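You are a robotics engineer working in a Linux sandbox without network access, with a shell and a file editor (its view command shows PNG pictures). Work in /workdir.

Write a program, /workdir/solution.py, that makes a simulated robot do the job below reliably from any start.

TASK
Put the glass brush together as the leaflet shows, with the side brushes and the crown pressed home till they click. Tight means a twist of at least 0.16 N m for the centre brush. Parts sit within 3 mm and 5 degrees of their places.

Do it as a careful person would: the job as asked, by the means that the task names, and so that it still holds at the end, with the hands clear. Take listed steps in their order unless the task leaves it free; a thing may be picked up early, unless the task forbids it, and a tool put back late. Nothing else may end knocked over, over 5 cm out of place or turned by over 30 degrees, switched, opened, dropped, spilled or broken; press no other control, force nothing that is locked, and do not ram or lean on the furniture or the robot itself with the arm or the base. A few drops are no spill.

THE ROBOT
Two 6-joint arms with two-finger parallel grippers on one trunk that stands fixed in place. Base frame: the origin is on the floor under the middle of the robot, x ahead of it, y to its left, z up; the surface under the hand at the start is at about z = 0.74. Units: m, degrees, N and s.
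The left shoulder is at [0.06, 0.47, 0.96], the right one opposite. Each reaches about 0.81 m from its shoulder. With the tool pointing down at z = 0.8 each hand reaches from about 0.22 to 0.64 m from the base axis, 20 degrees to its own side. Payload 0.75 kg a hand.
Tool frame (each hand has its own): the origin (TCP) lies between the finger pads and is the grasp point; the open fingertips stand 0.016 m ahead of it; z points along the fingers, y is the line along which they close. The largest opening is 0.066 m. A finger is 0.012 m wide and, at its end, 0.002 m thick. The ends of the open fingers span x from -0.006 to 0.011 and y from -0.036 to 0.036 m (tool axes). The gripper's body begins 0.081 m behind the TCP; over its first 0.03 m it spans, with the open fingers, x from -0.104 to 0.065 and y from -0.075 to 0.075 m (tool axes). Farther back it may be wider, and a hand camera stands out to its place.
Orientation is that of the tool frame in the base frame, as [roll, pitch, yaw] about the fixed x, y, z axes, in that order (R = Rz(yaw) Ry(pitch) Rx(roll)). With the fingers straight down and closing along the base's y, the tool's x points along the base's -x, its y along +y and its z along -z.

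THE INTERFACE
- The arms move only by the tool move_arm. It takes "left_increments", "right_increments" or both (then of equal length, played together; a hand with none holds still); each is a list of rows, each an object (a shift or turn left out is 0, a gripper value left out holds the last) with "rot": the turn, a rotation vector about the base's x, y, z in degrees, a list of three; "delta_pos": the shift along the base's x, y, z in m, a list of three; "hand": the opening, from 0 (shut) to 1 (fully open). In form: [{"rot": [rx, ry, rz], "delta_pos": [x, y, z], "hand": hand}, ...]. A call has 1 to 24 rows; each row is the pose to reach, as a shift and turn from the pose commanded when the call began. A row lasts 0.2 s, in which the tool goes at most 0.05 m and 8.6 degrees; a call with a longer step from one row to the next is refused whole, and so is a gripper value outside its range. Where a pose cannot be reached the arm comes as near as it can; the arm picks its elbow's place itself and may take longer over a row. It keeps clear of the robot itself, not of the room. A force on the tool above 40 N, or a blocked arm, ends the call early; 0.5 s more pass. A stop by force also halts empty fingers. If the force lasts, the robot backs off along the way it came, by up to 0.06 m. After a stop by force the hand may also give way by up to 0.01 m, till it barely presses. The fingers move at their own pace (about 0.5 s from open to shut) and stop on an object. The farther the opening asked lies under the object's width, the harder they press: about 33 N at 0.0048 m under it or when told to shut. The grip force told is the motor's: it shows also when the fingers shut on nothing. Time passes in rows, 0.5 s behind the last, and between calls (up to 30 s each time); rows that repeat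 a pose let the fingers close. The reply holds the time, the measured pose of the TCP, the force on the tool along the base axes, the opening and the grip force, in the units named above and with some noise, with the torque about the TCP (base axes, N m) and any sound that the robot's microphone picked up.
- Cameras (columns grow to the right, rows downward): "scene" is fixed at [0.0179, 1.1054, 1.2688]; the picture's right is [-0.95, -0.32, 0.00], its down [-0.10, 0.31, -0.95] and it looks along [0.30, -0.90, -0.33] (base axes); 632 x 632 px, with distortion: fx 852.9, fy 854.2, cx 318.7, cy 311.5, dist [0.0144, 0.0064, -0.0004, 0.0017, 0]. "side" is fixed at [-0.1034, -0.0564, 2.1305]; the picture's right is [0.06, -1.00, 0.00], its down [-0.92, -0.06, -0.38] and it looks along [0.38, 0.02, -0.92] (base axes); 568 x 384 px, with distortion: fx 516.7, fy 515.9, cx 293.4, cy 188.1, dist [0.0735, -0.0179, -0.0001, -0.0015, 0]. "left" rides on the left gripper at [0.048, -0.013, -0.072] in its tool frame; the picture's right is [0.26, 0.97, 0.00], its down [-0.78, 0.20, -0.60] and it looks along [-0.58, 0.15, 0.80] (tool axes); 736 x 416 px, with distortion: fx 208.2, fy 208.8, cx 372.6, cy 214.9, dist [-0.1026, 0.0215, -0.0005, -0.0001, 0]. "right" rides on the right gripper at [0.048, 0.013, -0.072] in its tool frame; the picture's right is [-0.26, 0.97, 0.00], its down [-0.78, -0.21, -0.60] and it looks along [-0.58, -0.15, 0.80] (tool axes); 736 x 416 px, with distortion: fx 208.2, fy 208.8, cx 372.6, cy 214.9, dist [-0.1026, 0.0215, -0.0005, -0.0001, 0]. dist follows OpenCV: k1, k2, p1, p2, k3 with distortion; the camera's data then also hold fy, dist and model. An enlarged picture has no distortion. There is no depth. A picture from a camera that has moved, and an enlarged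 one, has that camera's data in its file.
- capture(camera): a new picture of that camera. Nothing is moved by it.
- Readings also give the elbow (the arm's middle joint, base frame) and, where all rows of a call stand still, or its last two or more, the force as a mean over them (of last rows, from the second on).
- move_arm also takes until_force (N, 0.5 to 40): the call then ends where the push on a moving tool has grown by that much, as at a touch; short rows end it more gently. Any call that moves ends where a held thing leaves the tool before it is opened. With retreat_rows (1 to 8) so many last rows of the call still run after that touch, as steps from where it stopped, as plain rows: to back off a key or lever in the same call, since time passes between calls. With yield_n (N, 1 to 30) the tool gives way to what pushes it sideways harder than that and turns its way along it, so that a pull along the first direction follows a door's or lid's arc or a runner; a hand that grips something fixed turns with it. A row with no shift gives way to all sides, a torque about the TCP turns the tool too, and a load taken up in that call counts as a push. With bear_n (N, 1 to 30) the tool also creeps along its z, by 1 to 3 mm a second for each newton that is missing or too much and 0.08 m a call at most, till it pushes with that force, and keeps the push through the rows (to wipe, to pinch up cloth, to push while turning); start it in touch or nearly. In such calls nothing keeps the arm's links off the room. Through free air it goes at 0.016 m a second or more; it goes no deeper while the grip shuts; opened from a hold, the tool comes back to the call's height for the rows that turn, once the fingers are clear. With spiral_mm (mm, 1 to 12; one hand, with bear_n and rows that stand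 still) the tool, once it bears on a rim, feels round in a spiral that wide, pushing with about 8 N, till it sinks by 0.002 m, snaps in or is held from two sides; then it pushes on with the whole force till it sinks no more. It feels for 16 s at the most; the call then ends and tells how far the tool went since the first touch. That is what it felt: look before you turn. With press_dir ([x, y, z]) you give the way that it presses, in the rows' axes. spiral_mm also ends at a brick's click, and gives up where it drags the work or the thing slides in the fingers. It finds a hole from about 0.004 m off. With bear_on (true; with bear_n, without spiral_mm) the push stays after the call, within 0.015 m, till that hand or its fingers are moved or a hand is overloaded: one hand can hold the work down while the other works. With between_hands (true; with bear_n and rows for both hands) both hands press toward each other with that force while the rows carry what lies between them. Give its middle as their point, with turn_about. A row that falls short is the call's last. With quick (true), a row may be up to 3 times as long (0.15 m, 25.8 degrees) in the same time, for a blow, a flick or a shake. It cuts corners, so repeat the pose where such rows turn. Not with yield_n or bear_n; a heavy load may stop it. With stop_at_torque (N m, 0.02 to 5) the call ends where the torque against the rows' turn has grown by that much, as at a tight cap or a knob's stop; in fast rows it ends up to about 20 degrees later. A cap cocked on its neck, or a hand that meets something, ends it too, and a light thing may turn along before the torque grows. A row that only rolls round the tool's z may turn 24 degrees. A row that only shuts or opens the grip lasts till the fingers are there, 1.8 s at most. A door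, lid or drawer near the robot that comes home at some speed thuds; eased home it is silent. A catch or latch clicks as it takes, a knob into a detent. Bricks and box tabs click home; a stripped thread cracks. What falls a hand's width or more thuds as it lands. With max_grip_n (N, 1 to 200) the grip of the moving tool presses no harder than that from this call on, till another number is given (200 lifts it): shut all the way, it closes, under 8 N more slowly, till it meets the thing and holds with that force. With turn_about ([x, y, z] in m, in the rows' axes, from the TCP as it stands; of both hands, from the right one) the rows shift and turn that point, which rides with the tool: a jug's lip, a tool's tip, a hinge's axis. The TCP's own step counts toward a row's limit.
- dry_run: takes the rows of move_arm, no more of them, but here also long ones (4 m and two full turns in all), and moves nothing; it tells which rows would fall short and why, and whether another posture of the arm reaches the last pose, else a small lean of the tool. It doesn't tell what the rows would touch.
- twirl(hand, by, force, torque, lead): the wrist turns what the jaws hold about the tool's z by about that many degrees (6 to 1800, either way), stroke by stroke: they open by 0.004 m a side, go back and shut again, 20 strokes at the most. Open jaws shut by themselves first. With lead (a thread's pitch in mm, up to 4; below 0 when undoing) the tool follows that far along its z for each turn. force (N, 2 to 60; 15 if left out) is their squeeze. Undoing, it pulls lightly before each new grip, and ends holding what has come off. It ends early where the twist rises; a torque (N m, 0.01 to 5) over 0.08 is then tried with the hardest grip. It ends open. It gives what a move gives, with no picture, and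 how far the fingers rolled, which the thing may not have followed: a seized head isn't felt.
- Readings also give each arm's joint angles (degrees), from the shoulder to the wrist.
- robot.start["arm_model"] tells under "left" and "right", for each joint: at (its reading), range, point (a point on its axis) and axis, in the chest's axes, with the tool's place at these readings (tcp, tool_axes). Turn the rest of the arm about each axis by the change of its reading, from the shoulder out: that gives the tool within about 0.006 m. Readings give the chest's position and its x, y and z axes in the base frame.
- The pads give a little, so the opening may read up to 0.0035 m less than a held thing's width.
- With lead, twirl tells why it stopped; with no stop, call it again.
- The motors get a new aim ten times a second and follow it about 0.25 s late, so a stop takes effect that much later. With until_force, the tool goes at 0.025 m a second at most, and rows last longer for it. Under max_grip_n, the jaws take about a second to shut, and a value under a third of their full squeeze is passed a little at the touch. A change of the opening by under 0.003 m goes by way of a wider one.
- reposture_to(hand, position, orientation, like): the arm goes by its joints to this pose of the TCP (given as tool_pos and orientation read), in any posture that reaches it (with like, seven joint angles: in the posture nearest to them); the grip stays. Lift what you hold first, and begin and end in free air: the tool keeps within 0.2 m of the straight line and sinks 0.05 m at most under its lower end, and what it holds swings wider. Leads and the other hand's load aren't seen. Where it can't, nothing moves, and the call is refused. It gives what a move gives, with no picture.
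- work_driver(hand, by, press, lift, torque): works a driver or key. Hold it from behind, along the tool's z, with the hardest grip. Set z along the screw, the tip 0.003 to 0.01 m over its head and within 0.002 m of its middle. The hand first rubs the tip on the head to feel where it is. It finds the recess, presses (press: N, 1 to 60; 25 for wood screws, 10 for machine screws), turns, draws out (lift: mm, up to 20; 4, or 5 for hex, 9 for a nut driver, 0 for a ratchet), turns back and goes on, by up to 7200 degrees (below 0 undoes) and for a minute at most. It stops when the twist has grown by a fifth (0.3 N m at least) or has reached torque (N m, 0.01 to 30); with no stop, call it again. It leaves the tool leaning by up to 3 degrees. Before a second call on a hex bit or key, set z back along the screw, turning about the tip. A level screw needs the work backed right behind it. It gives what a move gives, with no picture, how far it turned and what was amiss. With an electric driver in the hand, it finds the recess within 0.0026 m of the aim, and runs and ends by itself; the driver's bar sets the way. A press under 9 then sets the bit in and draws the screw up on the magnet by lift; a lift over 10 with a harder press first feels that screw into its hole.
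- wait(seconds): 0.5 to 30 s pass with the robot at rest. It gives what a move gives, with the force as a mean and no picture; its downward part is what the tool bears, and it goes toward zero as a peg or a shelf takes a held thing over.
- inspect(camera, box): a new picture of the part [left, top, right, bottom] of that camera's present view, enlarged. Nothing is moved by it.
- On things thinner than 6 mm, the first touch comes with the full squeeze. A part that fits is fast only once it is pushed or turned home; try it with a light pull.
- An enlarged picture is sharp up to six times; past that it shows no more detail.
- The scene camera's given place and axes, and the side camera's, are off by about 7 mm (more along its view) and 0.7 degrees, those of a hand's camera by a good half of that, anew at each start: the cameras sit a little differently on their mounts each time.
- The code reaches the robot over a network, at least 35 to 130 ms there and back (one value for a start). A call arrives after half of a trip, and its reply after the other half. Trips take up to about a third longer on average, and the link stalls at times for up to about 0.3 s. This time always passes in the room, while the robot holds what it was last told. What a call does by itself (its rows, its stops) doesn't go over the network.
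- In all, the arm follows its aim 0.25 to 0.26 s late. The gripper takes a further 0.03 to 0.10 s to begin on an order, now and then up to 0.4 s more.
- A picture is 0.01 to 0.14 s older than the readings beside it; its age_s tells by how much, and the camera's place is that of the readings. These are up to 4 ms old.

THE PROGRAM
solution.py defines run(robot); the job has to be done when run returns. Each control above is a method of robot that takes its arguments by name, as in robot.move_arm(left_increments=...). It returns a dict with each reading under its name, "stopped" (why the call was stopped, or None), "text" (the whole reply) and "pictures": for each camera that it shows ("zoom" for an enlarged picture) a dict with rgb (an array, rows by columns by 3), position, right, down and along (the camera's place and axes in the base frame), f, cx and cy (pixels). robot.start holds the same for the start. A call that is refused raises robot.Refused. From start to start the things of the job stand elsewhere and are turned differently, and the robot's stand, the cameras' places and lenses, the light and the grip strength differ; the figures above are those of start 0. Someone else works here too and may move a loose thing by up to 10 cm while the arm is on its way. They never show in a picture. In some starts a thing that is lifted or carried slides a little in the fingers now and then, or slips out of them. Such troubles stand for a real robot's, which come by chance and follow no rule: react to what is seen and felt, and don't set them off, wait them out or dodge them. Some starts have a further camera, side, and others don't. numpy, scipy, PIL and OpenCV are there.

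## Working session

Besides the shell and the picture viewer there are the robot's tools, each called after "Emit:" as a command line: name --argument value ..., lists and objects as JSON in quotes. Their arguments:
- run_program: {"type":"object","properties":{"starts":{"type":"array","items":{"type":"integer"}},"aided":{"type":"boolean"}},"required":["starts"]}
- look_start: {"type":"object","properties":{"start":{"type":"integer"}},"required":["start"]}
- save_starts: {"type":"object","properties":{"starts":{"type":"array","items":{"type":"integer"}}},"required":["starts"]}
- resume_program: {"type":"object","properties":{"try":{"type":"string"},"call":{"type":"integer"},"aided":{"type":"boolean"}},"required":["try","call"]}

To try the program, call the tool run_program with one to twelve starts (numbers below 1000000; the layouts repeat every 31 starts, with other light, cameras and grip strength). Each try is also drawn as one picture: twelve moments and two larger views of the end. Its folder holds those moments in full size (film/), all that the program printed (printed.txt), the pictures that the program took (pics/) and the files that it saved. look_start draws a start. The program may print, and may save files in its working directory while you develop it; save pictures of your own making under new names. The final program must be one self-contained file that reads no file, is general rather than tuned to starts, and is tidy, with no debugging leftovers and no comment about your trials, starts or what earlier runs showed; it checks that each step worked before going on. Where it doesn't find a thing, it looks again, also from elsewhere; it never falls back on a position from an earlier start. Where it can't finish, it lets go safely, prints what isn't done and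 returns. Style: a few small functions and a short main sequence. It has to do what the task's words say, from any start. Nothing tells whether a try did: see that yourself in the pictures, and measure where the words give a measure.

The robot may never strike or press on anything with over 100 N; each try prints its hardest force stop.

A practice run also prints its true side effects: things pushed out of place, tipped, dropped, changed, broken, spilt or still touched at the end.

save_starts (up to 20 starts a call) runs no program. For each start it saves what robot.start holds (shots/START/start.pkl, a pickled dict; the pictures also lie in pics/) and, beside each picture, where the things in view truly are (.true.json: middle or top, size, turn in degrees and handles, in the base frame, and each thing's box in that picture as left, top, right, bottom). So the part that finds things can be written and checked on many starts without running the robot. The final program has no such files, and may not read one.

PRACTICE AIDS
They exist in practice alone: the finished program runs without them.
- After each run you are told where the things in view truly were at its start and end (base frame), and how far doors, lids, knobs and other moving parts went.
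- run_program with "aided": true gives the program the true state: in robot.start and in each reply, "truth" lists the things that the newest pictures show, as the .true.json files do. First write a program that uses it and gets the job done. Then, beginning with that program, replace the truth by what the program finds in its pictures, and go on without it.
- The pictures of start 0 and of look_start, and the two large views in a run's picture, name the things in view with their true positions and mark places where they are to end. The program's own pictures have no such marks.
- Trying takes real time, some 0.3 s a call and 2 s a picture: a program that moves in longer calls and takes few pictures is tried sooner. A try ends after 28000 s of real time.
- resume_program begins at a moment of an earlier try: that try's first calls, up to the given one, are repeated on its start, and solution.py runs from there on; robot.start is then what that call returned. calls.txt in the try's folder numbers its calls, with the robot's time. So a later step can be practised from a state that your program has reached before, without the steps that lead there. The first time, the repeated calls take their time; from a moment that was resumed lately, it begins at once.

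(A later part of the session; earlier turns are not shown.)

Emit:
run_program --starts '[0,1,2,3,4,5,6,7]' --aided true

```text
start 0: the program ran to its end; ended at 249 s after 88 calls; force stops 0; side effects: none; picture: runs/015_start0/film.png
truly, at the start (base frame, m): brush base middle [0.444, -0.076, 0.763], turned -86.0 degrees; guide ring middle [0.478, -0.444, 0.754], turned 84.0 degrees; centre brush middle [0.563, -0.223, 0.827], turned 56.0 degrees; crown brush middle [0.352, -0.223, 0.767], turned 101.0 degrees; side brush middle [0.363, 0.31, 0.819], turned -31.0 degrees; side brush middle [0.526, 0.063, 0.819], turned -153.0 degrees; side brush middle [0.341, 0.023, 0.763], turned 79.0 degrees; side brush middle [0.411, 0.2, 0.771], turned 98.0 degrees; side brush board middle [0.433, 0.185, 0.753], turned -92.0 degrees; centre brush board middle [0.435, -0.34, 0.752], turned -90.0 degrees
truly, at the end (base frame, m): brush base middle [0.444, -0.076, 0.763], turned -86.0 degrees; guide ring middle [0.478, -0.444, 0.754], turned 84.0 degrees; centre brush middle [0.563, -0.223, 0.827], turned 56.0 degrees; crown brush middle [0.352, -0.223, 0.767], turned 101.0 degrees; side brush middle [0.363, 0.31, 0.819], turned -31.0 degrees; side brush middle [0.526, 0.063, 0.819], turned -153.0 degrees; side brush middle [0.341, 0.023, 0.763], turned 79.0 degrees; side brush middle [0.411, 0.2, 0.771], turned 98.0 degrees; centre brush board middle [0.435, -0.34, 0.752], turned -90.0 degrees; side brush board middle [0.433, 0.185, 0.753], turned -92.0 degrees
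[np.float64(0.86), np.float64(0.84), np.float64(0.78), np.float64(0.8), np.float64(0.75), np.float64(0.73)]
calib [0.4 0.8 0.3 0.6 0.6 0.5] [445.3 -77.1]

start 1: the program ran to its end; ended at 247 s after 84 calls; force stops 0; side effects: none; picture: runs/015_start1/film.png
truly, at the start (base frame, m): brush base middle [0.467, -0.055, 0.763], turned -80.0 degrees; guide ring middle [0.383, -0.472, 0.753], turned 130.0 degrees; centre brush middle [0.568, -0.37, 0.767], turned -101.0 degrees; crown brush middle [0.535, -0.213, 0.759], turned 121.0 degrees; side brush middle [0.331, 0.159, 0.771], turned -177.0 degrees; side brush middle [0.318, -0.069, 0.819], turned -63.0 degrees; side brush middle [0.463, 0.327, 0.819], turned -95.0 degrees; side brush middle [0.527, 0.153, 0.819], turned 18.0 degrees; side brush board middle [0.324, 0.178, 0.753], turned -91.0 degrees; centre brush board middle [0.38, -0.338, 0.752], turned -92.0 degrees; glass brush leaflet middle [0.698, -0.061, 0.873], turned -96.0 degrees
truly, at the end (base frame, m): brush base middle [0.467, -0.055, 0.763], turned -80.0 degrees; guide ring middle [0.383, -0.472, 0.753], turned 130.0 degrees; centre brush middle [0.568, -0.37, 0.767], turned -101.0 degrees; crown brush middle [0.535, -0.213, 0.759], turned 121.0 degrees; side brush middle [0.331, 0.159, 0.771], turned -177.0 degrees; side brush middle [0.318, -0.069, 0.819], turned -63.0 degrees; side brush middle [0.463, 0.327, 0.819], turned -95.0 degrees; side brush middle [0.527, 0.153, 0.819], turned 18.0 degrees; centre brush board middle [0.38, -0.338, 0.752], turned -92.0 degrees; side brush board middle [0.324, 0.178, 0.753], turned -91.0 degrees
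[np.float64(0.86), np.float64(0.85), np.float64(0.81), np.float64(0.75), np.float64(0.74), np.float64(0.79)]
calib [0.8 0.8 0.4 0.3 0.4 0.2] [469.1 -54.8]

start 2: the program ran to its end; ended at 248 s after 85 calls; force stops 0; side effects: none; picture: runs/015_start2/film.png
truly, at the start (base frame, m): brush base middle [0.476, -0.114, 0.763], turned -89.0 degrees; guide ring middle [0.485, -0.483, 0.753], turned -120.0 degrees; centre brush middle [0.582, -0.307, 0.827], turned 116.0 degrees; crown brush middle [0.469, -0.267, 0.767], turned 88.0 degrees; side brush middle [0.566, 0.148, 0.819], turned 12.0 degrees; side brush middle [0.367, 0.273, 0.819], turned -176.0 degrees; side brush middle [0.525, 0.063, 0.819], turned 170.0 degrees; side brush middle [0.503, 0.279, 0.819], turned -116.0 degrees; side brush board middle [0.407, 0.114, 0.753], turned -73.0 degrees; centre brush board middle [0.421, -0.395, 0.752], turned -86.0 degrees
truly, at the end (base frame, m): brush base middle [0.476, -0.114, 0.763], turned -89.0 degrees; guide ring middle [0.485, -0.483, 0.753], turned -120.0 degrees; centre brush middle [0.582, -0.307, 0.827], turned 116.0 degrees; crown brush middle [0.469, -0.267, 0.767], turned 88.0 degrees; side brush middle [0.566, 0.148, 0.819], turned 12.0 degrees; side brush middle [0.367, 0.273, 0.819], turned -176.0 degrees; side brush middle [0.525, 0.063, 0.819], turned 170.0 degrees; side brush middle [0.503, 0.279, 0.819], turned -116.0 degrees; centre brush board middle [0.421, -0.395, 0.752], turned -86.0 degrees
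[np.float64(0.87), np.float64(0.88), np.float64(0.84), np.float64(0.92), np.float64(0.84), np.float64(0.83), np.float64(0.86)]
calib [0.5 0.7 0.5 0.3 0.3 0.2] [ 471.2 -115.3]

start 3: the program ran to its end; ended at 249 s after 86 calls; force stops 0; side effects: none; picture: runs/015_start3/film.png
truly, at the start (base frame, m): brush base middle [0.405, -0.11, 0.763], turned -90.0 degrees; guide ring middle [0.337, -0.546, 0.752], turned -36.0 degrees; centre brush middle [0.413, -0.315, 0.835], turned 1.0 degrees; crown brush middle [0.462, -0.238, 0.759], turned 109.0 degrees; side brush middle [0.416, 0.244, 0.819], turned -63.0 degrees; side brush middle [0.467, 0.164, 0.771], turned -30.0 degrees; side brush middle [0.467, 0.041, 0.77], turned 158.0 degrees; side brush middle [0.354, 0.023, 0.819], turned -21.0 degrees; side brush board middle [0.385, 0.14, 0.753], turned -90.0 degrees; centre brush board middle [0.387, -0.411, 0.752], turned -105.0 degrees; glass brush leaflet middle [0.677, -0.2, 0.873], turned -82.0 degrees
truly, at the end (base frame, m): brush base middle [0.405, -0.11, 0.763], turned -90.0 degrees; guide ring middle [0.337, -0.546, 0.752], turned -36.0 degrees; centre brush middle [0.413, -0.315, 0.835], turned 1.0 degrees; crown brush middle [0.462, -0.238, 0.759], turned 109.0 degrees; side brush middle [0.416, 0.244, 0.819], turned -63.0 degrees; side brush middle [0.467, 0.164, 0.771], turned -30.0 degrees; side brush middle [0.467, 0.041, 0.77], turned 158.0 degrees; side brush middle [0.354, 0.023, 0.819], turned -21.0 degrees; centre brush board middle [0.387, -0.411, 0.752], turned -105.0 degrees
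[np.float64(0.84), np.float64(0.86), np.float64(0.69), np.float64(0.81), np.float64(0.76)]
calib [0.3 0.4 0.4 0.3 0.5 0.2] [ 409. -114.]

start 4: the program ran to its end; ended at 268 s after 89 calls; force stops 0; side effects: none; picture: runs/015_start4/film.png
truly, at the start (base frame, m): brush base middle [0.355, -0.11, 0.763], turned -90.0 degrees; guide ring middle [0.337, -0.521, 0.754], turned -80.0 degrees; centre brush middle [0.446, -0.25, 0.827], turned 24.0 degrees; crown brush middle [0.244, -0.411, 0.767], turned -51.0 degrees; side brush middle [0.32, 0.267, 0.819], turned -34.0 degrees; side brush middle [0.579, 0.161, 0.763], turned -177.0 degrees; side brush middle [0.466, 0.051, 0.819], turned 162.0 degrees; side brush middle [0.353, 0.027, 0.819], turned -136.0 degrees; side brush board middle [0.335, 0.14, 0.753], turned -90.0 degrees; centre brush board middle [0.303, -0.41, 0.752], turned -69.0 degrees; glass brush leaflet middle [0.654, -0.073, 0.873], turned -103.0 degrees
truly, at the end (base frame, m): brush base middle [0.355, -0.11, 0.763], turned -90.0 degrees; guide ring middle [0.337, -0.521, 0.754], turned -80.0 degrees; centre brush middle [0.446, -0.25, 0.827], turned 24.0 degrees; crown brush middle [0.244, -0.411, 0.767], turned -51.0 degrees; side brush middle [0.32, 0.267, 0.819], turned -34.0 degrees; side brush middle [0.579, 0.161, 0.763], turned -177.0 degrees; side brush middle [0.466, 0.051, 0.819], turned 162.0 degrees; side brush middle [0.353, 0.027, 0.819], turned -136.0 degrees; centre brush board middle [0.303, -0.41, 0.752], turned -69.0 degrees
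[np.float64(0.84), np.float64(0.86), np.float64(0.73), np.float64(0.7), np.float64(0.67), np.float64(0.76), np.float64(0.73)]
calib [0.6 0.5 0.6 0.7 0.6 0.3] [ 358.9 -112.4]

start 5: the program ran to its end; ended at 288 s after 98 calls; force stops 0; side effects: none; picture: runs/015_start5/film.png
truly, at the start (base frame, m): brush base middle [0.355, -0.06, 0.763], turned -90.0 degrees; guide ring middle [0.359, -0.392, 0.754], turned 67.0 degrees; centre brush middle [0.442, -0.201, 0.827], turned 101.0 degrees; crown brush middle [0.272, -0.192, 0.759], turned 44.0 degrees; side brush middle [0.44, 0.151, 0.819], turned -19.0 degrees; side brush middle [0.448, 0.283, 0.819], turned -53.0 degrees; side brush middle [0.302, 0.064, 0.819], turned 81.0 degrees; side brush middle [0.351, 0.283, 0.771], turned 102.0 degrees; glass brush leaflet middle [0.642, -0.095, 0.873], turned -85.0 degrees; centre brush board middle [0.389, -0.389, 0.752], turned -105.0 degrees; side brush board middle [0.338, 0.202, 0.753], turned -88.0 degrees
truly, at the end (base frame, m): brush base middle [0.355, -0.06, 0.763], turned -90.0 degrees; guide ring middle [0.359, -0.392, 0.754], turned 67.0 degrees; centre brush middle [0.442, -0.201, 0.827], turned 101.0 degrees; crown brush middle [0.272, -0.192, 0.759], turned 44.0 degrees; side brush middle [0.44, 0.151, 0.819], turned -19.0 degrees; side brush middle [0.448, 0.283, 0.819], turned -53.0 degrees; side brush middle [0.302, 0.064, 0.819], turned 81.0 degrees; side brush middle [0.351, 0.283, 0.771], turned 102.0 degrees; centre brush board middle [0.389, -0.389, 0.752], turned -105.0 degrees; side brush board middle [0.338, 0.202, 0.753], turned -88.0 degrees
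[np.float64(0.82), np.float64(0.85), np.float64(0.78), np.float64(0.73), np.float64(0.82)]
calib [0.4 0.5 0.3 0.3 0.4 0.2] [359.8 -60.4]

start 6: the program ran to its end; ended at 263 s after 90 calls; force stops 0; side effects: none; picture: runs/015_start6/film.png
truly, at the start (base frame, m): brush base middle [0.446, -0.001, 0.763], turned -88.0 degrees; guide ring middle [0.518, -0.342, 0.754], turned 75.0 degrees; centre brush middle [0.553, -0.22, 0.827], turned 83.0 degrees; crown brush middle [0.601, -0.138, 0.759], turned -56.0 degrees; side brush middle [0.483, 0.387, 0.819], turned -27.0 degrees; side brush middle [0.559, 0.294, 0.819], turned 86.0 degrees; side brush middle [0.439, 0.239, 0.773], turned 34.0 degrees; side brush middle [0.366, 0.132, 0.819], turned 169.0 degrees; side brush board middle [0.422, 0.24, 0.753], turned -94.0 degrees; centre brush board middle [0.429, -0.269, 0.752], turned -91.0 degrees
truly, at the end (base frame, m): brush base middle [0.446, -0.001, 0.763], turned -88.0 degrees; guide ring middle [0.518, -0.342, 0.754], turned 75.0 degrees; centre brush middle [0.553, -0.22, 0.827], turned 83.0 degrees; crown brush middle [0.601, -0.138, 0.759], turned -56.0 degrees; side brush middle [0.483, 0.387, 0.819], turned -27.0 degrees; side brush middle [0.559, 0.294, 0.819], turned 86.0 degrees; side brush middle [0.439, 0.239, 0.773], turned 34.0 degrees; side brush middle [0.366, 0.132, 0.819], turned 169.0 degrees; centre brush board middle [0.429, -0.269, 0.752], turned -91.0 degrees; side brush board middle [0.422, 0.24, 0.753], turned -94.0 degrees
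[np.float64(0.85), np.float64(0.8), np.float64(0.83), np.float64(0.68), np.float64(0.81), np.float64(0.89)]
calib [0.6 0.4 0.4 0.4 0.5 0.4] [452.8  -0.3]

start 7: the program ran to its end; ended at 276 s after 91 calls; force stops 0; side effects: none; picture: runs/015_start7/film.png
truly, at the start (base frame, m): brush base middle [0.38, -0.146, 0.763], turned 78.0 degrees; guide ring middle [0.531, -0.466, 0.753], turned -172.0 degrees; centre brush middle [0.582, -0.253, 0.827], turned -5.0 degrees; crown brush middle [0.418, -0.453, 0.767], turned 17.0 degrees; side brush middle [0.364, 0.119, 0.772], turned -34.0 degrees; side brush middle [0.437, 0.28, 0.819], turned -140.0 degrees; side brush middle [0.564, 0.053, 0.819], turned 27.0 degrees; side brush middle [0.561, 0.229, 0.763], turned -24.0 degrees; side brush board middle [0.435, 0.14, 0.753], turned -90.0 degrees; centre brush board middle [0.42, -0.449, 0.752], turned -73.0 degrees
truly, at the end (base frame, m): brush base middle [0.38, -0.146, 0.763], turned 78.0 degrees; guide ring middle [0.531, -0.466, 0.753], turned -172.0 degrees; centre brush middle [0.582, -0.253, 0.827], turned -5.0 degrees; crown brush middle [0.418, -0.453, 0.767], turned 17.0 degrees; side brush middle [0.364, 0.119, 0.772], turned -34.0 degrees; side brush middle [0.437, 0.28, 0.819], turned -140.0 degrees; side brush middle [0.564, 0.053, 0.819], turned 27.0 degrees; side brush middle [0.561, 0.229, 0.763], turned -24.0 degrees; centre brush board middle [0.42, -0.449, 0.752], turned -73.0 degrees
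[np.float64(0.84), np.float64(0.89), np.float64(0.87), np.float64(0.7), np.float64(0.76), np.float64(0.73)]
calib [0.4 0.3 0.5 0.4 0.3 0.3] [ 380.5 -149. ]
```

```bash
cd /workdir; ls; ls src dev; wc -l src/*.py dev/*.py; cat src/a_geom.py
```

```text
dev
pics
runs
shots
solution.py
src
start0
dev:
base0.py
build.sh
cal.pkl
cal0.pkl
debug.py
draw.py
e0.py
e1.py
e2.py
geo.py
lib.py
mont.py
rect.py
refine.py
show.py
summ.py
t1.py
t2.py
t3.py
t4.py
t5.py
t6.py
t7.py
t8.py
t9.py
v1.py
x1.py
x2.py
x3.py
x4.py
x5.py
xlib.py

src:
a_geom.py
b_vision.py
c_arm.py
d_cell.py
e_survey.py
  104 src/a_geom.py
  202 src/b_vision.py
  156 src/c_arm.py
  179 src/d_cell.py
   69 src/e_survey.py
   46 dev/base0.py
   32 dev/debug.py
    9 dev/draw.py
   14 dev/e0.py
   47 dev/e1.py
   20 dev/e2.py
   26 dev/geo.py
   13 dev/lib.py
   15 dev/mont.py
   38 dev/rect.py
   32 dev/refine.py
   10 dev/show.py
   12 dev/summ.py
   21 dev/t1.py
   11 dev/t2.py
   40 dev/t3.py
    8 dev/t4.py
   10 dev/t5.py
   40 dev/t6.py
   16 dev/t7.py
   21 dev/t8.py
   11 dev/t9.py
  169 dev/v1.py
   29 dev/x1.py
   33 dev/x2.py
   23 dev/x3.py
   16 dev/x4.py
   13 dev/x5.py
   56 dev/xlib.py
 1541 total
"""Put the glass brush together: centre brush, crown, red and blue side brushes, guide ring.

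The arms first calibrate themselves on the brush base. Every part is then found by fitting its
outline to the hand cameras' pictures, taken and carried along a collision-free path, measured
in the hand, set in its place and checked there.
"""
import itertools

import cv2
import numpy as np
from scipy.optimize import least_squares
from scipy.spatial.distance import cdist
from scipy.spatial.transform import Rotation

MM, DEG = 1e-3, np.pi / 180
TABLE = 0.74
UP = np.array([0.0, 0.0, 1.0])
inv, norm = np.linalg.inv, np.linalg.norm


class Trouble(Exception):
    """A step did not work out."""


# ---------------------------------------------------------------- geometry

def unit(v):
    return np.asarray(v, float) / (norm(v, axis=-1, keepdims=True) + 1e-12)


def pose(rotation=np.eye(3), position=(0, 0, 0)):
    T = np.eye(4)
    T[:3, :3], T[:3, 3] = rotation, position
    return T


def shift(x=0.0, y=0.0, z=0.0):
    return pose(position=(x, y, z))


def turn(axis, angle):
    """Rotations about 'x', 'y' or 'z' by an angle or by an array of angles."""
    i, j = {'x': (1, 2), 'y': (2, 0), 'z': (0, 1)}[axis]
    T = np.zeros(np.shape(angle) + (4, 4)) + np.eye(4)
    T[..., i, i] = T[..., j, j] = np.cos(angle)
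    T[..., j, i] = np.sin(angle)
    T[..., i, j] = -np.sin(angle)
    return T


def twist(x):
    return pose(Rotation.from_rotvec(x[3:]).as_matrix(), x[:3])


def untwist(T):
    return np.r_[T[:3, 3], Rotation.from_matrix(T[:3, :3]).as_rotvec()]


def apply(T, points):
    moved = np.atleast_2d(points) @ np.swapaxes(T[..., :3, :3], -1, -2) + T[..., None, :3, 3]
    return moved[..., 0, :] if np.ndim(points) == 1 else moved


def along(T, z):
    """The point at height z on the axis of a pose."""
    return T[..., :3, 3] + z * T[..., :3, 2]


def angle_between(a, b):
    return np.arccos(np.clip(unit(a) @ unit(b), -1, 1))


def swing(a, b):
    """The shortest rotation that takes direction a to direction b."""
    return twist(np.r_[0, 0, 0, unit(np.cross(a, b)) * angle_between(a, b)])


# ---------------------------------------------------------------- the parts' shapes

def solid(colour, z0, z1, r0, r1=None, xy=(0, 0), bore=0, rough=0.1):
    """A cone or tube along z, given in mm; rough is how ragged its outline is."""
    return colour, np.array([*xy, z0, z1, r0, r0 if r1 is None else r1, bore, rough]) * MM


def side_brush(colour):
    return [solid(colour, 0, 1.5, 4.3, 5.8), solid(colour, 1.5, 16, 5.8), solid(colour, 16, 21, 11.3),
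            solid(colour, 21, 26, 11.3, 6), solid(colour, 26, 120, 6), solid(colour, 33, 110, 22.5, rough=0.7),
            solid(colour, 120, 138, 9), solid(colour, 138, 153, 4.5), solid(colour, 153, 158, 4.5, 2)]


SOCKETS = [(58 * np.cos(a), 58 * np.sin(a)) for a in np.arange(4) * np.pi / 2]
SOCKET_COLOURS = ['red', 'blue', 'red', 'blue']
SHAPES = {
    'base': [solid('black', 10.5, 19.2, 85), solid('black', 19.2, 22.6, 85, 75)]
    + [solid(colour, 22.6, 40, 13, xy=xy) for colour, xy in zip(SOCKET_COLOURS, SOCKETS)],
    'centre brush': [solid('grey', 0, 20, 12), solid('grey', 20, 140, 8), solid('green', 37, 128.5, 26.4, rough=0.7),
                     solid('grey', 140, 162, 14.5, rough=0.5), solid('grey', 162, 174, 4.8)],
    'crown': [solid('yellow', 0, 14, 15), solid('yellow', 14, 19.5, 15, 13),
              solid('yellow', 19.5, 31.5, 12, 19, rough=0.7), solid('yellow', 31.5, 37, 19, 8, rough=0.7)],
    'red brush': side_brush('red'),
    'blue brush': side_brush('blue'),
    'guide ring': [solid('orange', 0, 12, 63, bore=53)]
    + [solid('orange', 0, 12, 10.2, xy=xy, bore=5) for xy in SOCKETS],
}
```

```bash
cd /workdir; cat src/b_vision.py
```

```text
# ---------------------------------------------------------------- pictures

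TINTS = {'red': (1, -.5, -.5), 'blue': (-.7, -.3, 1), 'green': (-.6, 1, -.4), 'yellow': (.5, .5, -1),
         'orange': (1, 0, -1), 'black': (-.33, -.33, -.33), 'grey': (.33, .33, .33)}
HUES = {'red': (-20, 13), 'orange': (13, 38), 'yellow': (38, 72), 'green': (85, 165), 'blue': (198, 255)}


class View:
    """A picture with its camera: told is the pose as read, pose the calibrated one."""

    def __init__(self, picture):
        axes = np.array([picture['right'], picture['down'], picture['along']]).T
        self.told = self.pose = pose(Rotation.from_matrix(axes).as_matrix(), picture['position'])
        self.focal = np.array([picture['f'], picture.get('fy', picture['f'])])
        self.centre = np.array([picture['cx'], picture['cy']], float)
        self.lens = picture.get('dist', (0, 0))[:2]
        image = cv2.GaussianBlur(picture['rgb'].astype(np.float32), (0, 0), 0.8)
        pixels = image.reshape(-1, 3)[::7]
        grey = pixels[(pixels.max(1) < 240) & (pixels.min(1) > 40) & (pixels.min(1) > 0.7 * pixels.max(1))]
        if len(grey) > 100:
            image *= np.median(grey.mean(1, keepdims=True) / grey, axis=0)
        self.image, self.size = image, np.array(image.shape[1::-1])
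        self.hidden = np.zeros(image.shape[:2], np.uint8)

    def stretch(self, x):
        r2 = (x ** 2).sum(-1, keepdims=True)
        return 1 + self.lens[0] * r2 + self.lens[1] * r2 ** 2

    def pixels(self, points):
        X = (points - self.pose[:3, 3]) @ self.pose[:3, :3]
        x = np.clip(X[..., :2] / np.maximum(X[..., 2:], 1e-4), -5, 5)
        return x * self.stretch(x) * self.focal + self.centre

    def rays(self, pixels):
        x = bent = (np.asarray(pixels, float) - self.centre) / self.focal
        for _ in range(20):
            x = bent / self.stretch(x)
        return np.concatenate([x, np.ones_like(x[..., :1])], -1) @ self.pose[:3, :3].T

    def on_level(self, pixels, z):
        rays = self.rays(pixels)
        return self.pose[:3, 3] + rays * (z - self.pose[2, 3]) / np.minimum(rays[..., 2:], -1e-3)

    def lookup(self, mask, pixels):
        u = np.clip(np.rint(pixels), 0, self.size - 1).astype(int)
        return mask[u[..., 1], u[..., 0]]

    def shows(self, pixels):
        return ((pixels > 2) & (pixels < self.size - 3)).all(-1) & (self.lookup(self.hidden, pixels) == 0)

    def hide(self, middles, radii):
        """Marks what these balls, and all between them, cover."""
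        corners = np.array(list(itertools.product((-0.75, 0.75), repeat=3))) @ self.pose[:3, :3].T
        points = (middles[:, None] + (radii[:, None, None] + 1 * MM) * corners).reshape(-1, 3)
        points = points[(points - self.pose[:3, 3]) @ self.pose[:3, 2] > 8 * MM]
        if len(points):
            cv2.fillConvexPoly(self.hidden, cv2.convexHull(np.clip(self.pixels(points), -9e3, 9e3).astype(np.int32)), 1)

    def mask(self, colour):
        hue, saturation, value = cv2.split(cv2.cvtColor(self.image, cv2.COLOR_RGB2HSV))
        hue = (hue + 20) % 360 - 20
        return (saturation > 0.4) & (saturation * value > 9) & (hue >= HUES[colour][0]) & (hue < HUES[colour][1])


def first_hit(size, eye, rays):
    """How far along each ray a solid is met (infinite where it is missed)."""
    x, y, z0, z1, r0, r1, bore, _ = size
    dz = np.where(abs(rays[:, 2]) < 1e-9, 1e-9, rays[:, 2])
    t0, t1 = np.sort([(z0 - eye[2]) / dz, (z1 - eye[2]) / dz], axis=0)
    t0, slope, o = np.maximum(t0, 0), (r1 - r0) / (z1 - z0), eye[:2] - (x, y)
    r_eye = r0 + slope * (eye[2] - z0)
    a = (rays[:, :2] ** 2).sum(1) - (slope * dz) ** 2
    b, c = rays[:, :2] @ o - r_eye * slope * dz, o @ o - r_eye ** 2
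    wall = (-b - np.sqrt(np.maximum(b * b - a * c, 0))) / np.where(abs(a) < 1e-12, 1e-12, a)
    wall = np.where((b * b > a * c) & (wall >= t0) & (wall <= t1), wall, np.inf)
    t = np.where(a * t0 ** 2 + 2 * b * t0 + c <= 0, t0, wall)
    through = np.maximum(norm(o + rays[:, :2] * t0[:, None], axis=1), norm(o + rays[:, :2] * t1[:, None], axis=1))
    return np.where((t1 > 0) & (through >= bore), t, np.inf)


def edges(size, eye, step=2 * MM):
    """Points on a solid's rims and flanks as seen from the eye, with their tangents."""
    x, y, z0, z1, r0, r1, bore, _ = size
    for z, r in [(z0, r0), (z1, r1)] + [(z0, bore), (z1, bore)] * bool(bore):
        a = np.linspace(0, 2 * np.pi, int(np.clip(2 * np.pi * r / step, 16, 120)), endpoint=False)
        yield np.c_[x + r * np.cos(a), y + r * np.sin(a), z + 0 * a, -np.sin(a), np.cos(a), 0 * a]
    o = eye[:2] - (x, y)
    cosine = (r0 + (r1 - r0) / (z1 - z0) * (eye[2] - z0)) / (norm(o) + 1e-9)
    for side in (-1, 1) * bool(abs(cosine) < 1):
        a = np.arctan2(o[1], o[0]) + side * np.arccos(cosine)
        foot, head = (np.array([x + r * np.cos(a), y + r * np.sin(a), z]) for r, z in [(r0, z0), (r1, z1)])
        n = max(2, int((z1 - z0) / step))
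        yield np.c_[foot + (np.arange(n)[:, None] + 0.5) / n * (head - foot), np.tile(head - foot, (n, 1))]


def outline(shape, eye):
    """Where a shape's colours end as seen from the eye: points, outward normals and their solids."""
    found = [np.vstack(list(edges(size, eye))) for _, size in shape]
    owner = np.repeat(np.arange(len(shape)), [len(f) for f in found])
    points, tangents = np.hsplit(np.vstack(found), 2)
    normals = unit(np.cross(tangents, points - eye))
    depth = np.array([[first_hit(size, eye, points + side * 0.4 * MM * normals - eye) for _, size in shape]
                      + [np.full(len(points), 9.0)] for side in (-1, 1)])
    flip = depth[1].argmin(0) == owner
    inner, outer = np.where(flip, depth[::-1], depth)
    colours = np.array([colour for colour, _ in shape] + [''])
    keep = (inner.argmin(0) == owner) & (colours[outer.argmin(0)] != colours[owner]) & (outer.min(0) > 0.99)
    return points[keep], np.where(flip[:, None], -normals, normals)[keep], owner[keep]


def match_outline(view, shape, T, reach, others):
    """Seeks the picture's edge beside each outline point: rows of gradient, offset, spread, weight."""
    points, normals, owner = outline(shape, apply(inv(T), view.pose[:3, 3]))
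    world = apply(T, points)
    pixels = view.pixels(world)
    seen = view.shows(pixels)
    for other, place in others:
        eye, targets = apply(inv(place), view.pose[:3, 3]), apply(inv(place), world)
        for _, size in other:
            seen &= first_hit(size, eye, targets - eye) > 0.98
    if not seen.any():
        return np.zeros((0, 9))
    points, normals, owner, world, pixels = (a[seen] for a in (points, normals, owner, world, pixels))
    across = (view.pixels(apply(T, points + 0.1 * MM * normals)) - pixels) / (0.1 * MM)
    scale, rough = norm(across, axis=1), np.array([size[7] for _, size in shape])[owner]
    span = np.maximum(reach + 2 * rough, 3 / scale)
    steps = np.linspace(-1.5, 1.5, 61)
    line = (pixels[:, None] + steps[:, None] * (across * span[:, None])[:, None]).astype(np.float32)
    rgb = cv2.remap(view.image, line[..., 0], line[..., 1], cv2.INTER_LINEAR, borderMode=cv2.BORDER_REPLICATE)
    colours = np.array([colour for colour, _ in shape])[owner]
    tint = np.einsum('ijk,ik->ij', rgb, np.array([TINTS[c] for c in colours]))
    light = rgb.mean(2)
    by_hue = np.isin(colours, list(HUES)) & ((rough > 0.6 * MM) | (reach > 2 * MM))
    tint = tint / (np.where(by_hue[:, None], light, light.mean(1, keepdims=True)) + 40)
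    kernel = -steps[20:41] * np.exp(-0.5 * (steps[20:41] / 0.2) ** 2)
    drop = np.lib.stride_tricks.sliding_window_view(tint, 21, axis=1) @ (2 * kernel / abs(kernel).sum())
    drop[colours == 'grey'] = abs(drop[colours == 'grey'])
    k = np.clip((drop * np.exp(-0.5 * steps[10:51] ** 2)).argmax(1), 1, 39)
    before, peak, after = (drop[np.arange(len(k)), k + i] for i in (-1, 0, 1))
    fine = np.clip(0.5 * (before - after) / np.minimum(before - 2 * peak + after, -1e-9), -1, 1)
    offset = (steps[10 + k] + 0.05 * fine) * span
    weight = np.clip(peak / 0.08 - 0.4, 0, 1) * view.shows(pixels + across * offset[:, None])
    return np.c_[normals, np.cross(points, normals), offset, np.hypot(rough, 0.4 / scale), weight]


class Fit:
    """A shape's pose fitted to pictures; slack says how freely it may leave the guess (mm, degrees)."""

    def __init__(self, views, shape, guess, slack, reach=6, others=()):
        self.pose, prior = guess, np.diag(1 / (np.array(slack) * np.repeat([MM, DEG], 3)) ** 2)
        for span in np.r_[np.geomspace(reach, 1, int(2 + 2 * np.log2(reach))), 0.6, 0.6] * MM:
            rows = np.vstack([match_outline(view, shape, self.pose, span, others) for view in views])
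            J, (offset, spread, weight), x = rows[:, :6], rows[:, 6:].T, np.zeros(6)
            spread = np.maximum(spread, span / 5)
            for _ in range(5):
                agree = weight / (1 + ((J @ x - offset) / (2.5 * spread)) ** 2) ** 2
                self.information = J.T @ (J * (agree / spread ** 2)[:, None]) / 4 + prior
                pull = J.T @ (agree * offset / spread ** 2) / 4 - prior @ untwist(inv(guess) @ self.pose)
                x = np.linalg.solve(self.information, pull)
            self.pose = self.pose @ twist(x)
        self.support, self.score = agree.sum(), agree.sum() / max(len(agree), 20)

    def doubt(self, z):
        """The spread (m) of the point at height z on the shape's axis, across that axis."""
        J = np.array([[1, 0, 0, 0, z, 0], [0, 1, 0, -z, 0, 0]])
        return np.sqrt(np.linalg.eigvalsh(J @ inv(self.information) @ J.T).max())


def socket_blobs(view):
    for colour in ('red', 'blue'):
        _, _, stats, middles = cv2.connectedComponentsWithStats(view.mask(colour).astype(np.uint8))
        for area, pixel in zip(stats[1:, 4], middles[1:]):
            place = view.on_level(pixel, TABLE + 34 * MM)
            depth = apply(inv(view.pose), place)[2]
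            if 12 * MM < np.sqrt(area) * depth / view.focal[0] < 45 * MM:
                yield colour, complex(*place[:2]), pixel


def find_base(view):
    """Fits the base to one picture by its red and blue sockets; the camera's pose may be rough."""
    blobs, best = list(socket_blobs(view)), None
    for (one, a, _), (other, b, _), side in itertools.product(blobs, blobs, (1, -1)):
        if (one, other) != ('red', 'blue') or not 60 * MM < abs(b - a) < 105 * MM:
            continue
        spoke = (b - a) / complex(-1, side)
        places = [a - spoke + spoke * 1j ** k for k in range(4)]
        pairs = [(np.r_[SOCKETS[k], 33] * MM, pixel) for k in range(4) for colour, place, pixel in blobs
                 if colour == SOCKET_COLOURS[k] and abs(place - places[k]) < 16 * MM]
        if len(pairs) < 3:
            continue
        points, pixels = map(np.array, zip(*pairs))
        guess = shift((a - spoke).real, (a - spoke).imag, TABLE) @ turn('z', np.angle(spoke))
        x = least_squares(lambda x: np.r_[(view.pixels(apply(guess @ twist(x), points)) - pixels).ravel(),
                                          30 * x[3:5]], np.zeros(6)).x
        fit = Fit([view], SHAPES['base'], guess @ twist(x), (30, 30, 30, 8, 8, 20))
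        if fit.score > (best.score if best else 0.45) and fit.support > 80:
            best = fit
        if best and best.score > 0.6:
            break
    return best
```

```bash
cd /workdir; cat src/c_arm.py
```

```text
# ---------------------------------------------------------------- the arms

UPPER_ARM, FOREARM, HAND = np.array([0.06, 0.3]), 0.3, 0.1997
LIMITS = np.array([[-120, -85, 24, -160, 14, -165], [120, 64, 160, 160, 118, 165]]) * DEG
OPEN = 66 * MM


def chain(q):
    """The shoulder's, the elbow's and the tool's frames at joint angles q, from the shoulder."""
    shoulder = turn('z', q[..., 0]) @ turn('y', q[..., 1])
    elbow = shoulder @ shift(UPPER_ARM[0], 0, UPPER_ARM[1]) @ turn('y', q[..., 2])
    wrist = elbow @ shift(z=FOREARM) @ turn('z', q[..., 3]) @ turn('y', q[..., 4]) @ turn('z', q[..., 5])
    return shoulder, elbow, wrist @ shift(z=HAND)


def joints(T):
    """The joint angles for tool poses given from the shoulder, with elbow up and wrist bent forward."""
    x, y, z = np.moveaxis(along(T, -HAND), -1, 0)
    upper, crank = norm(UPPER_ARM), np.arctan2(*UPPER_ARM)
    bend = np.arccos(np.clip((x * x + y * y + z * z - upper ** 2 - FOREARM ** 2) / (2 * upper * FOREARM), -1, 1))
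    lift = np.arctan2(np.hypot(x, y), z) - np.arctan2(FOREARM * np.sin(bend), upper + FOREARM * np.cos(bend))
    R = turn('y', -lift - bend) @ turn('z', -np.arctan2(y, x)) @ T
    return np.stack([np.arctan2(y, x), lift - crank, bend + crank, np.arctan2(R[..., 1, 2], R[..., 0, 2]),
                     np.arccos(np.clip(R[..., 2, 2], -1, 1)), np.arctan2(R[..., 2, 1], -R[..., 2, 0])], -1)


def leeway(q):
    """How far the joints are from their nearest limit."""
    return np.minimum(q - LIMITS[0], LIMITS[1] - q).min(-1)


def lead(q, lean):
    """How far the command must lead the joints against their friction and their sag."""
    reach = norm(along(chain(q)[2], -0.12)[:2])
    friction = np.array([0.12, 2.1 * reach, 0.25, 0.08, 0.08, 0.08])
    return (lean * friction - np.array([0, 3.25 * reach, 0.55, 0, 0, 0])) * DEG


def finger_balls(gap):
    """Balls (x, y, z, radius) that cover the two fingers, in the tool's frame."""
    balls = []
    for side, z in itertools.product((-1, 1), (14.5, 8, 1, -7, -16, -26, -37, -49, -63)):
        k = min((16 - z) / 63, 1)
        r = 1.3 + 9 * k
        y = side * (gap / MM / 2 + 5 * k + r)
        balls += [(x, y, z, r) for x in np.linspace(r - 4 - 26 * k, 8 + 19 * k - r, 3)]
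    return np.array(balls) * MM


PALM_BALLS = np.array([(x, y, -88, 17) for x in (-13, 13) for y in range(-60, 61, 20)]
                      + [(58, -8, -81, 19), (58, 8, -81, 19), (35, 0, -90, 16), (-48, 0, -112, 25), (-88, 0, -117, 32),
                         (0, -22, -120, 30), (0, 22, -120, 30), (0, 0, -160, 38), (0, 0, -200, 40)]) * MM


class Arm:
    """One arm: its calibrated kinematics, its state and its plain motions."""

    def __init__(self, robot, side, reading):
        self.robot, self.side, self.reading = robot, side, reading
        self.shoulder = shift(*np.round(robot.start['chest position'], 3)) @ shift(0.06, 0.47 if side == 'left' else -0.47)
        self.camera = View(robot.start['pictures'][side])
        self.told_eye = inv(self.told_tool) @ self.camera.told
        self.adjust(np.zeros(18))
        self.gap, self.held, self.grasp = OPEN, None, None
        self.aim = self.q + lead(self.q, 0)

    def adjust(self, errors):
        """Takes on the errors of the joints' zeros, of the arm's mount and of the camera's mount."""
        self.zeros = errors[:6]
        self.mount, self.eye = self.shoulder @ twist(errors[6:12]), self.told_eye @ twist(errors[12:])

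    def read(self, name):
        return np.array(self.reading[f'{self.side}_{name}'])

    @property
    def told_tool(self):
        return pose(Rotation.from_euler('xyz', self.read('orientation') * DEG).as_matrix(), self.read('tool_pos'))

    @property
    def q(self):
        return joints(inv(self.shoulder) @ self.told_tool)

    def tool(self, q=None):
        return self.mount @ chain((self.q if q is None else q) + self.zeros)[2]

    def solve(self, T):
        return joints(inv(self.mount) @ T) - self.zeros

    def camera_pose(self, told):
        return self.tool(joints(inv(self.shoulder) @ told @ inv(self.told_eye))) @ self.eye

    def balls(self, q, gap=None, load=None):
        """Balls that cover the arm, its hand and a load: their middles at joint angles q, and radii."""
        shoulder, elbow, tool = (self.mount @ T for T in chain(q + self.zeros))
        groups = [(tool, finger_balls(self.gap if gap is None else gap)), (tool, PALM_BALLS),
                  (elbow, np.array([(0, 0, z, 0.04) for z in np.linspace(0, 0.25, 6)])),
                  (shoulder, np.array([(0, 0, z, 0.05) for z in np.linspace(0.2, 0.3, 3)]))]
        groups += [(tool, load)] * (load is not None)
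        return np.concatenate([apply(T, b[:, :3]) for T, b in groups], -2), np.concatenate([b[:, 3] for _, b in groups])

    def call(self, control, **options):
        self.reading.update(getattr(self.robot, control)(**options))
        TRACE(self, control, options)

    def command(self, aims, rest=0, **options):
        """Plays commanded joint angles as rows, in as many calls as it takes; tells why it stopped."""
        dense = [self.aim]
        for aim in aims:
            start, a, b = dense[-1], chain(dense[-1])[2], chain(aim)[2]
            step = untwist(inv(a) @ b)
            dense += list(np.linspace(start, aim, 2 + int(max(norm(step[:3]) / 0.04, norm(step[3:]) / (7.5 * DEG))))[1:])
        dense = dense[1:] + dense[-1:] * rest
        for k in range(0, len(dense), 24):
            start = chain(self.aim)[2]
            rows = [dict(delta_pos=(T - start)[:3, 3].tolist(), rot=(untwist(T @ inv(start))[3:] / DEG).tolist(),
                         hand=self.gap / OPEN) for T in chain(np.array(dense[k:k + 24]))[2]]
            self.aim = dense[k:k + 24][-1]
            self.call('move_arm', **{f'{self.side}_increments': rows}, **options)
            if self.reading['stopped']:
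                self.forget()
                return self.reading['stopped']

    def forget(self):
        """Takes the command to be where the arm stands, as it is after a stop."""
        self.aim = self.q

    def drive(self, path, learn=0.7, **options):
        """Takes the joints along a path, leading each against its friction, and then eases them."""
        aims, lean = [], np.zeros(6)
        for last, q in zip([self.q, *path], path):
            lean = np.clip(lean + (q - last) / (0.08 * DEG), -1, 1)
            aims.append(q + lead(q, lean))
        stopped = self.command(aims + aims[-1:] * 2 + [path[-1] + lead(path[-1], 0)], **options)
        if not stopped:
            self.aim = self.aim + learn * (abs(lean) > 0.9) * np.clip(self.q - path[-1], -DEG, DEG)
        return stopped

    def glide(self, goal, tries=1, pace=12 * MM, **options):
        """Takes the tool straight to a pose and corrects it there."""
        for k in range(tries):
            start = self.tool()
            way = untwist(inv(start) @ goal)
            size = max(norm(way[:3]), 0.15 * norm(way[3:]))
            if k and size < 1 * MM:
                break
            steps = np.linspace(0, 1, 2 + int(size / pace))[1:]
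            if self.drive(self.solve(np.array([start @ twist(s * way) for s in steps])), **options):
                return self.reading['stopped']

    def grip(self, gap, force=200):
        """Sets the fingers' opening and returns the opening that they came to."""
        self.gap = min(gap, OPEN)
        self.command([self.aim], rest=2, max_grip_n=force)
        return float(self.read('width'))
```

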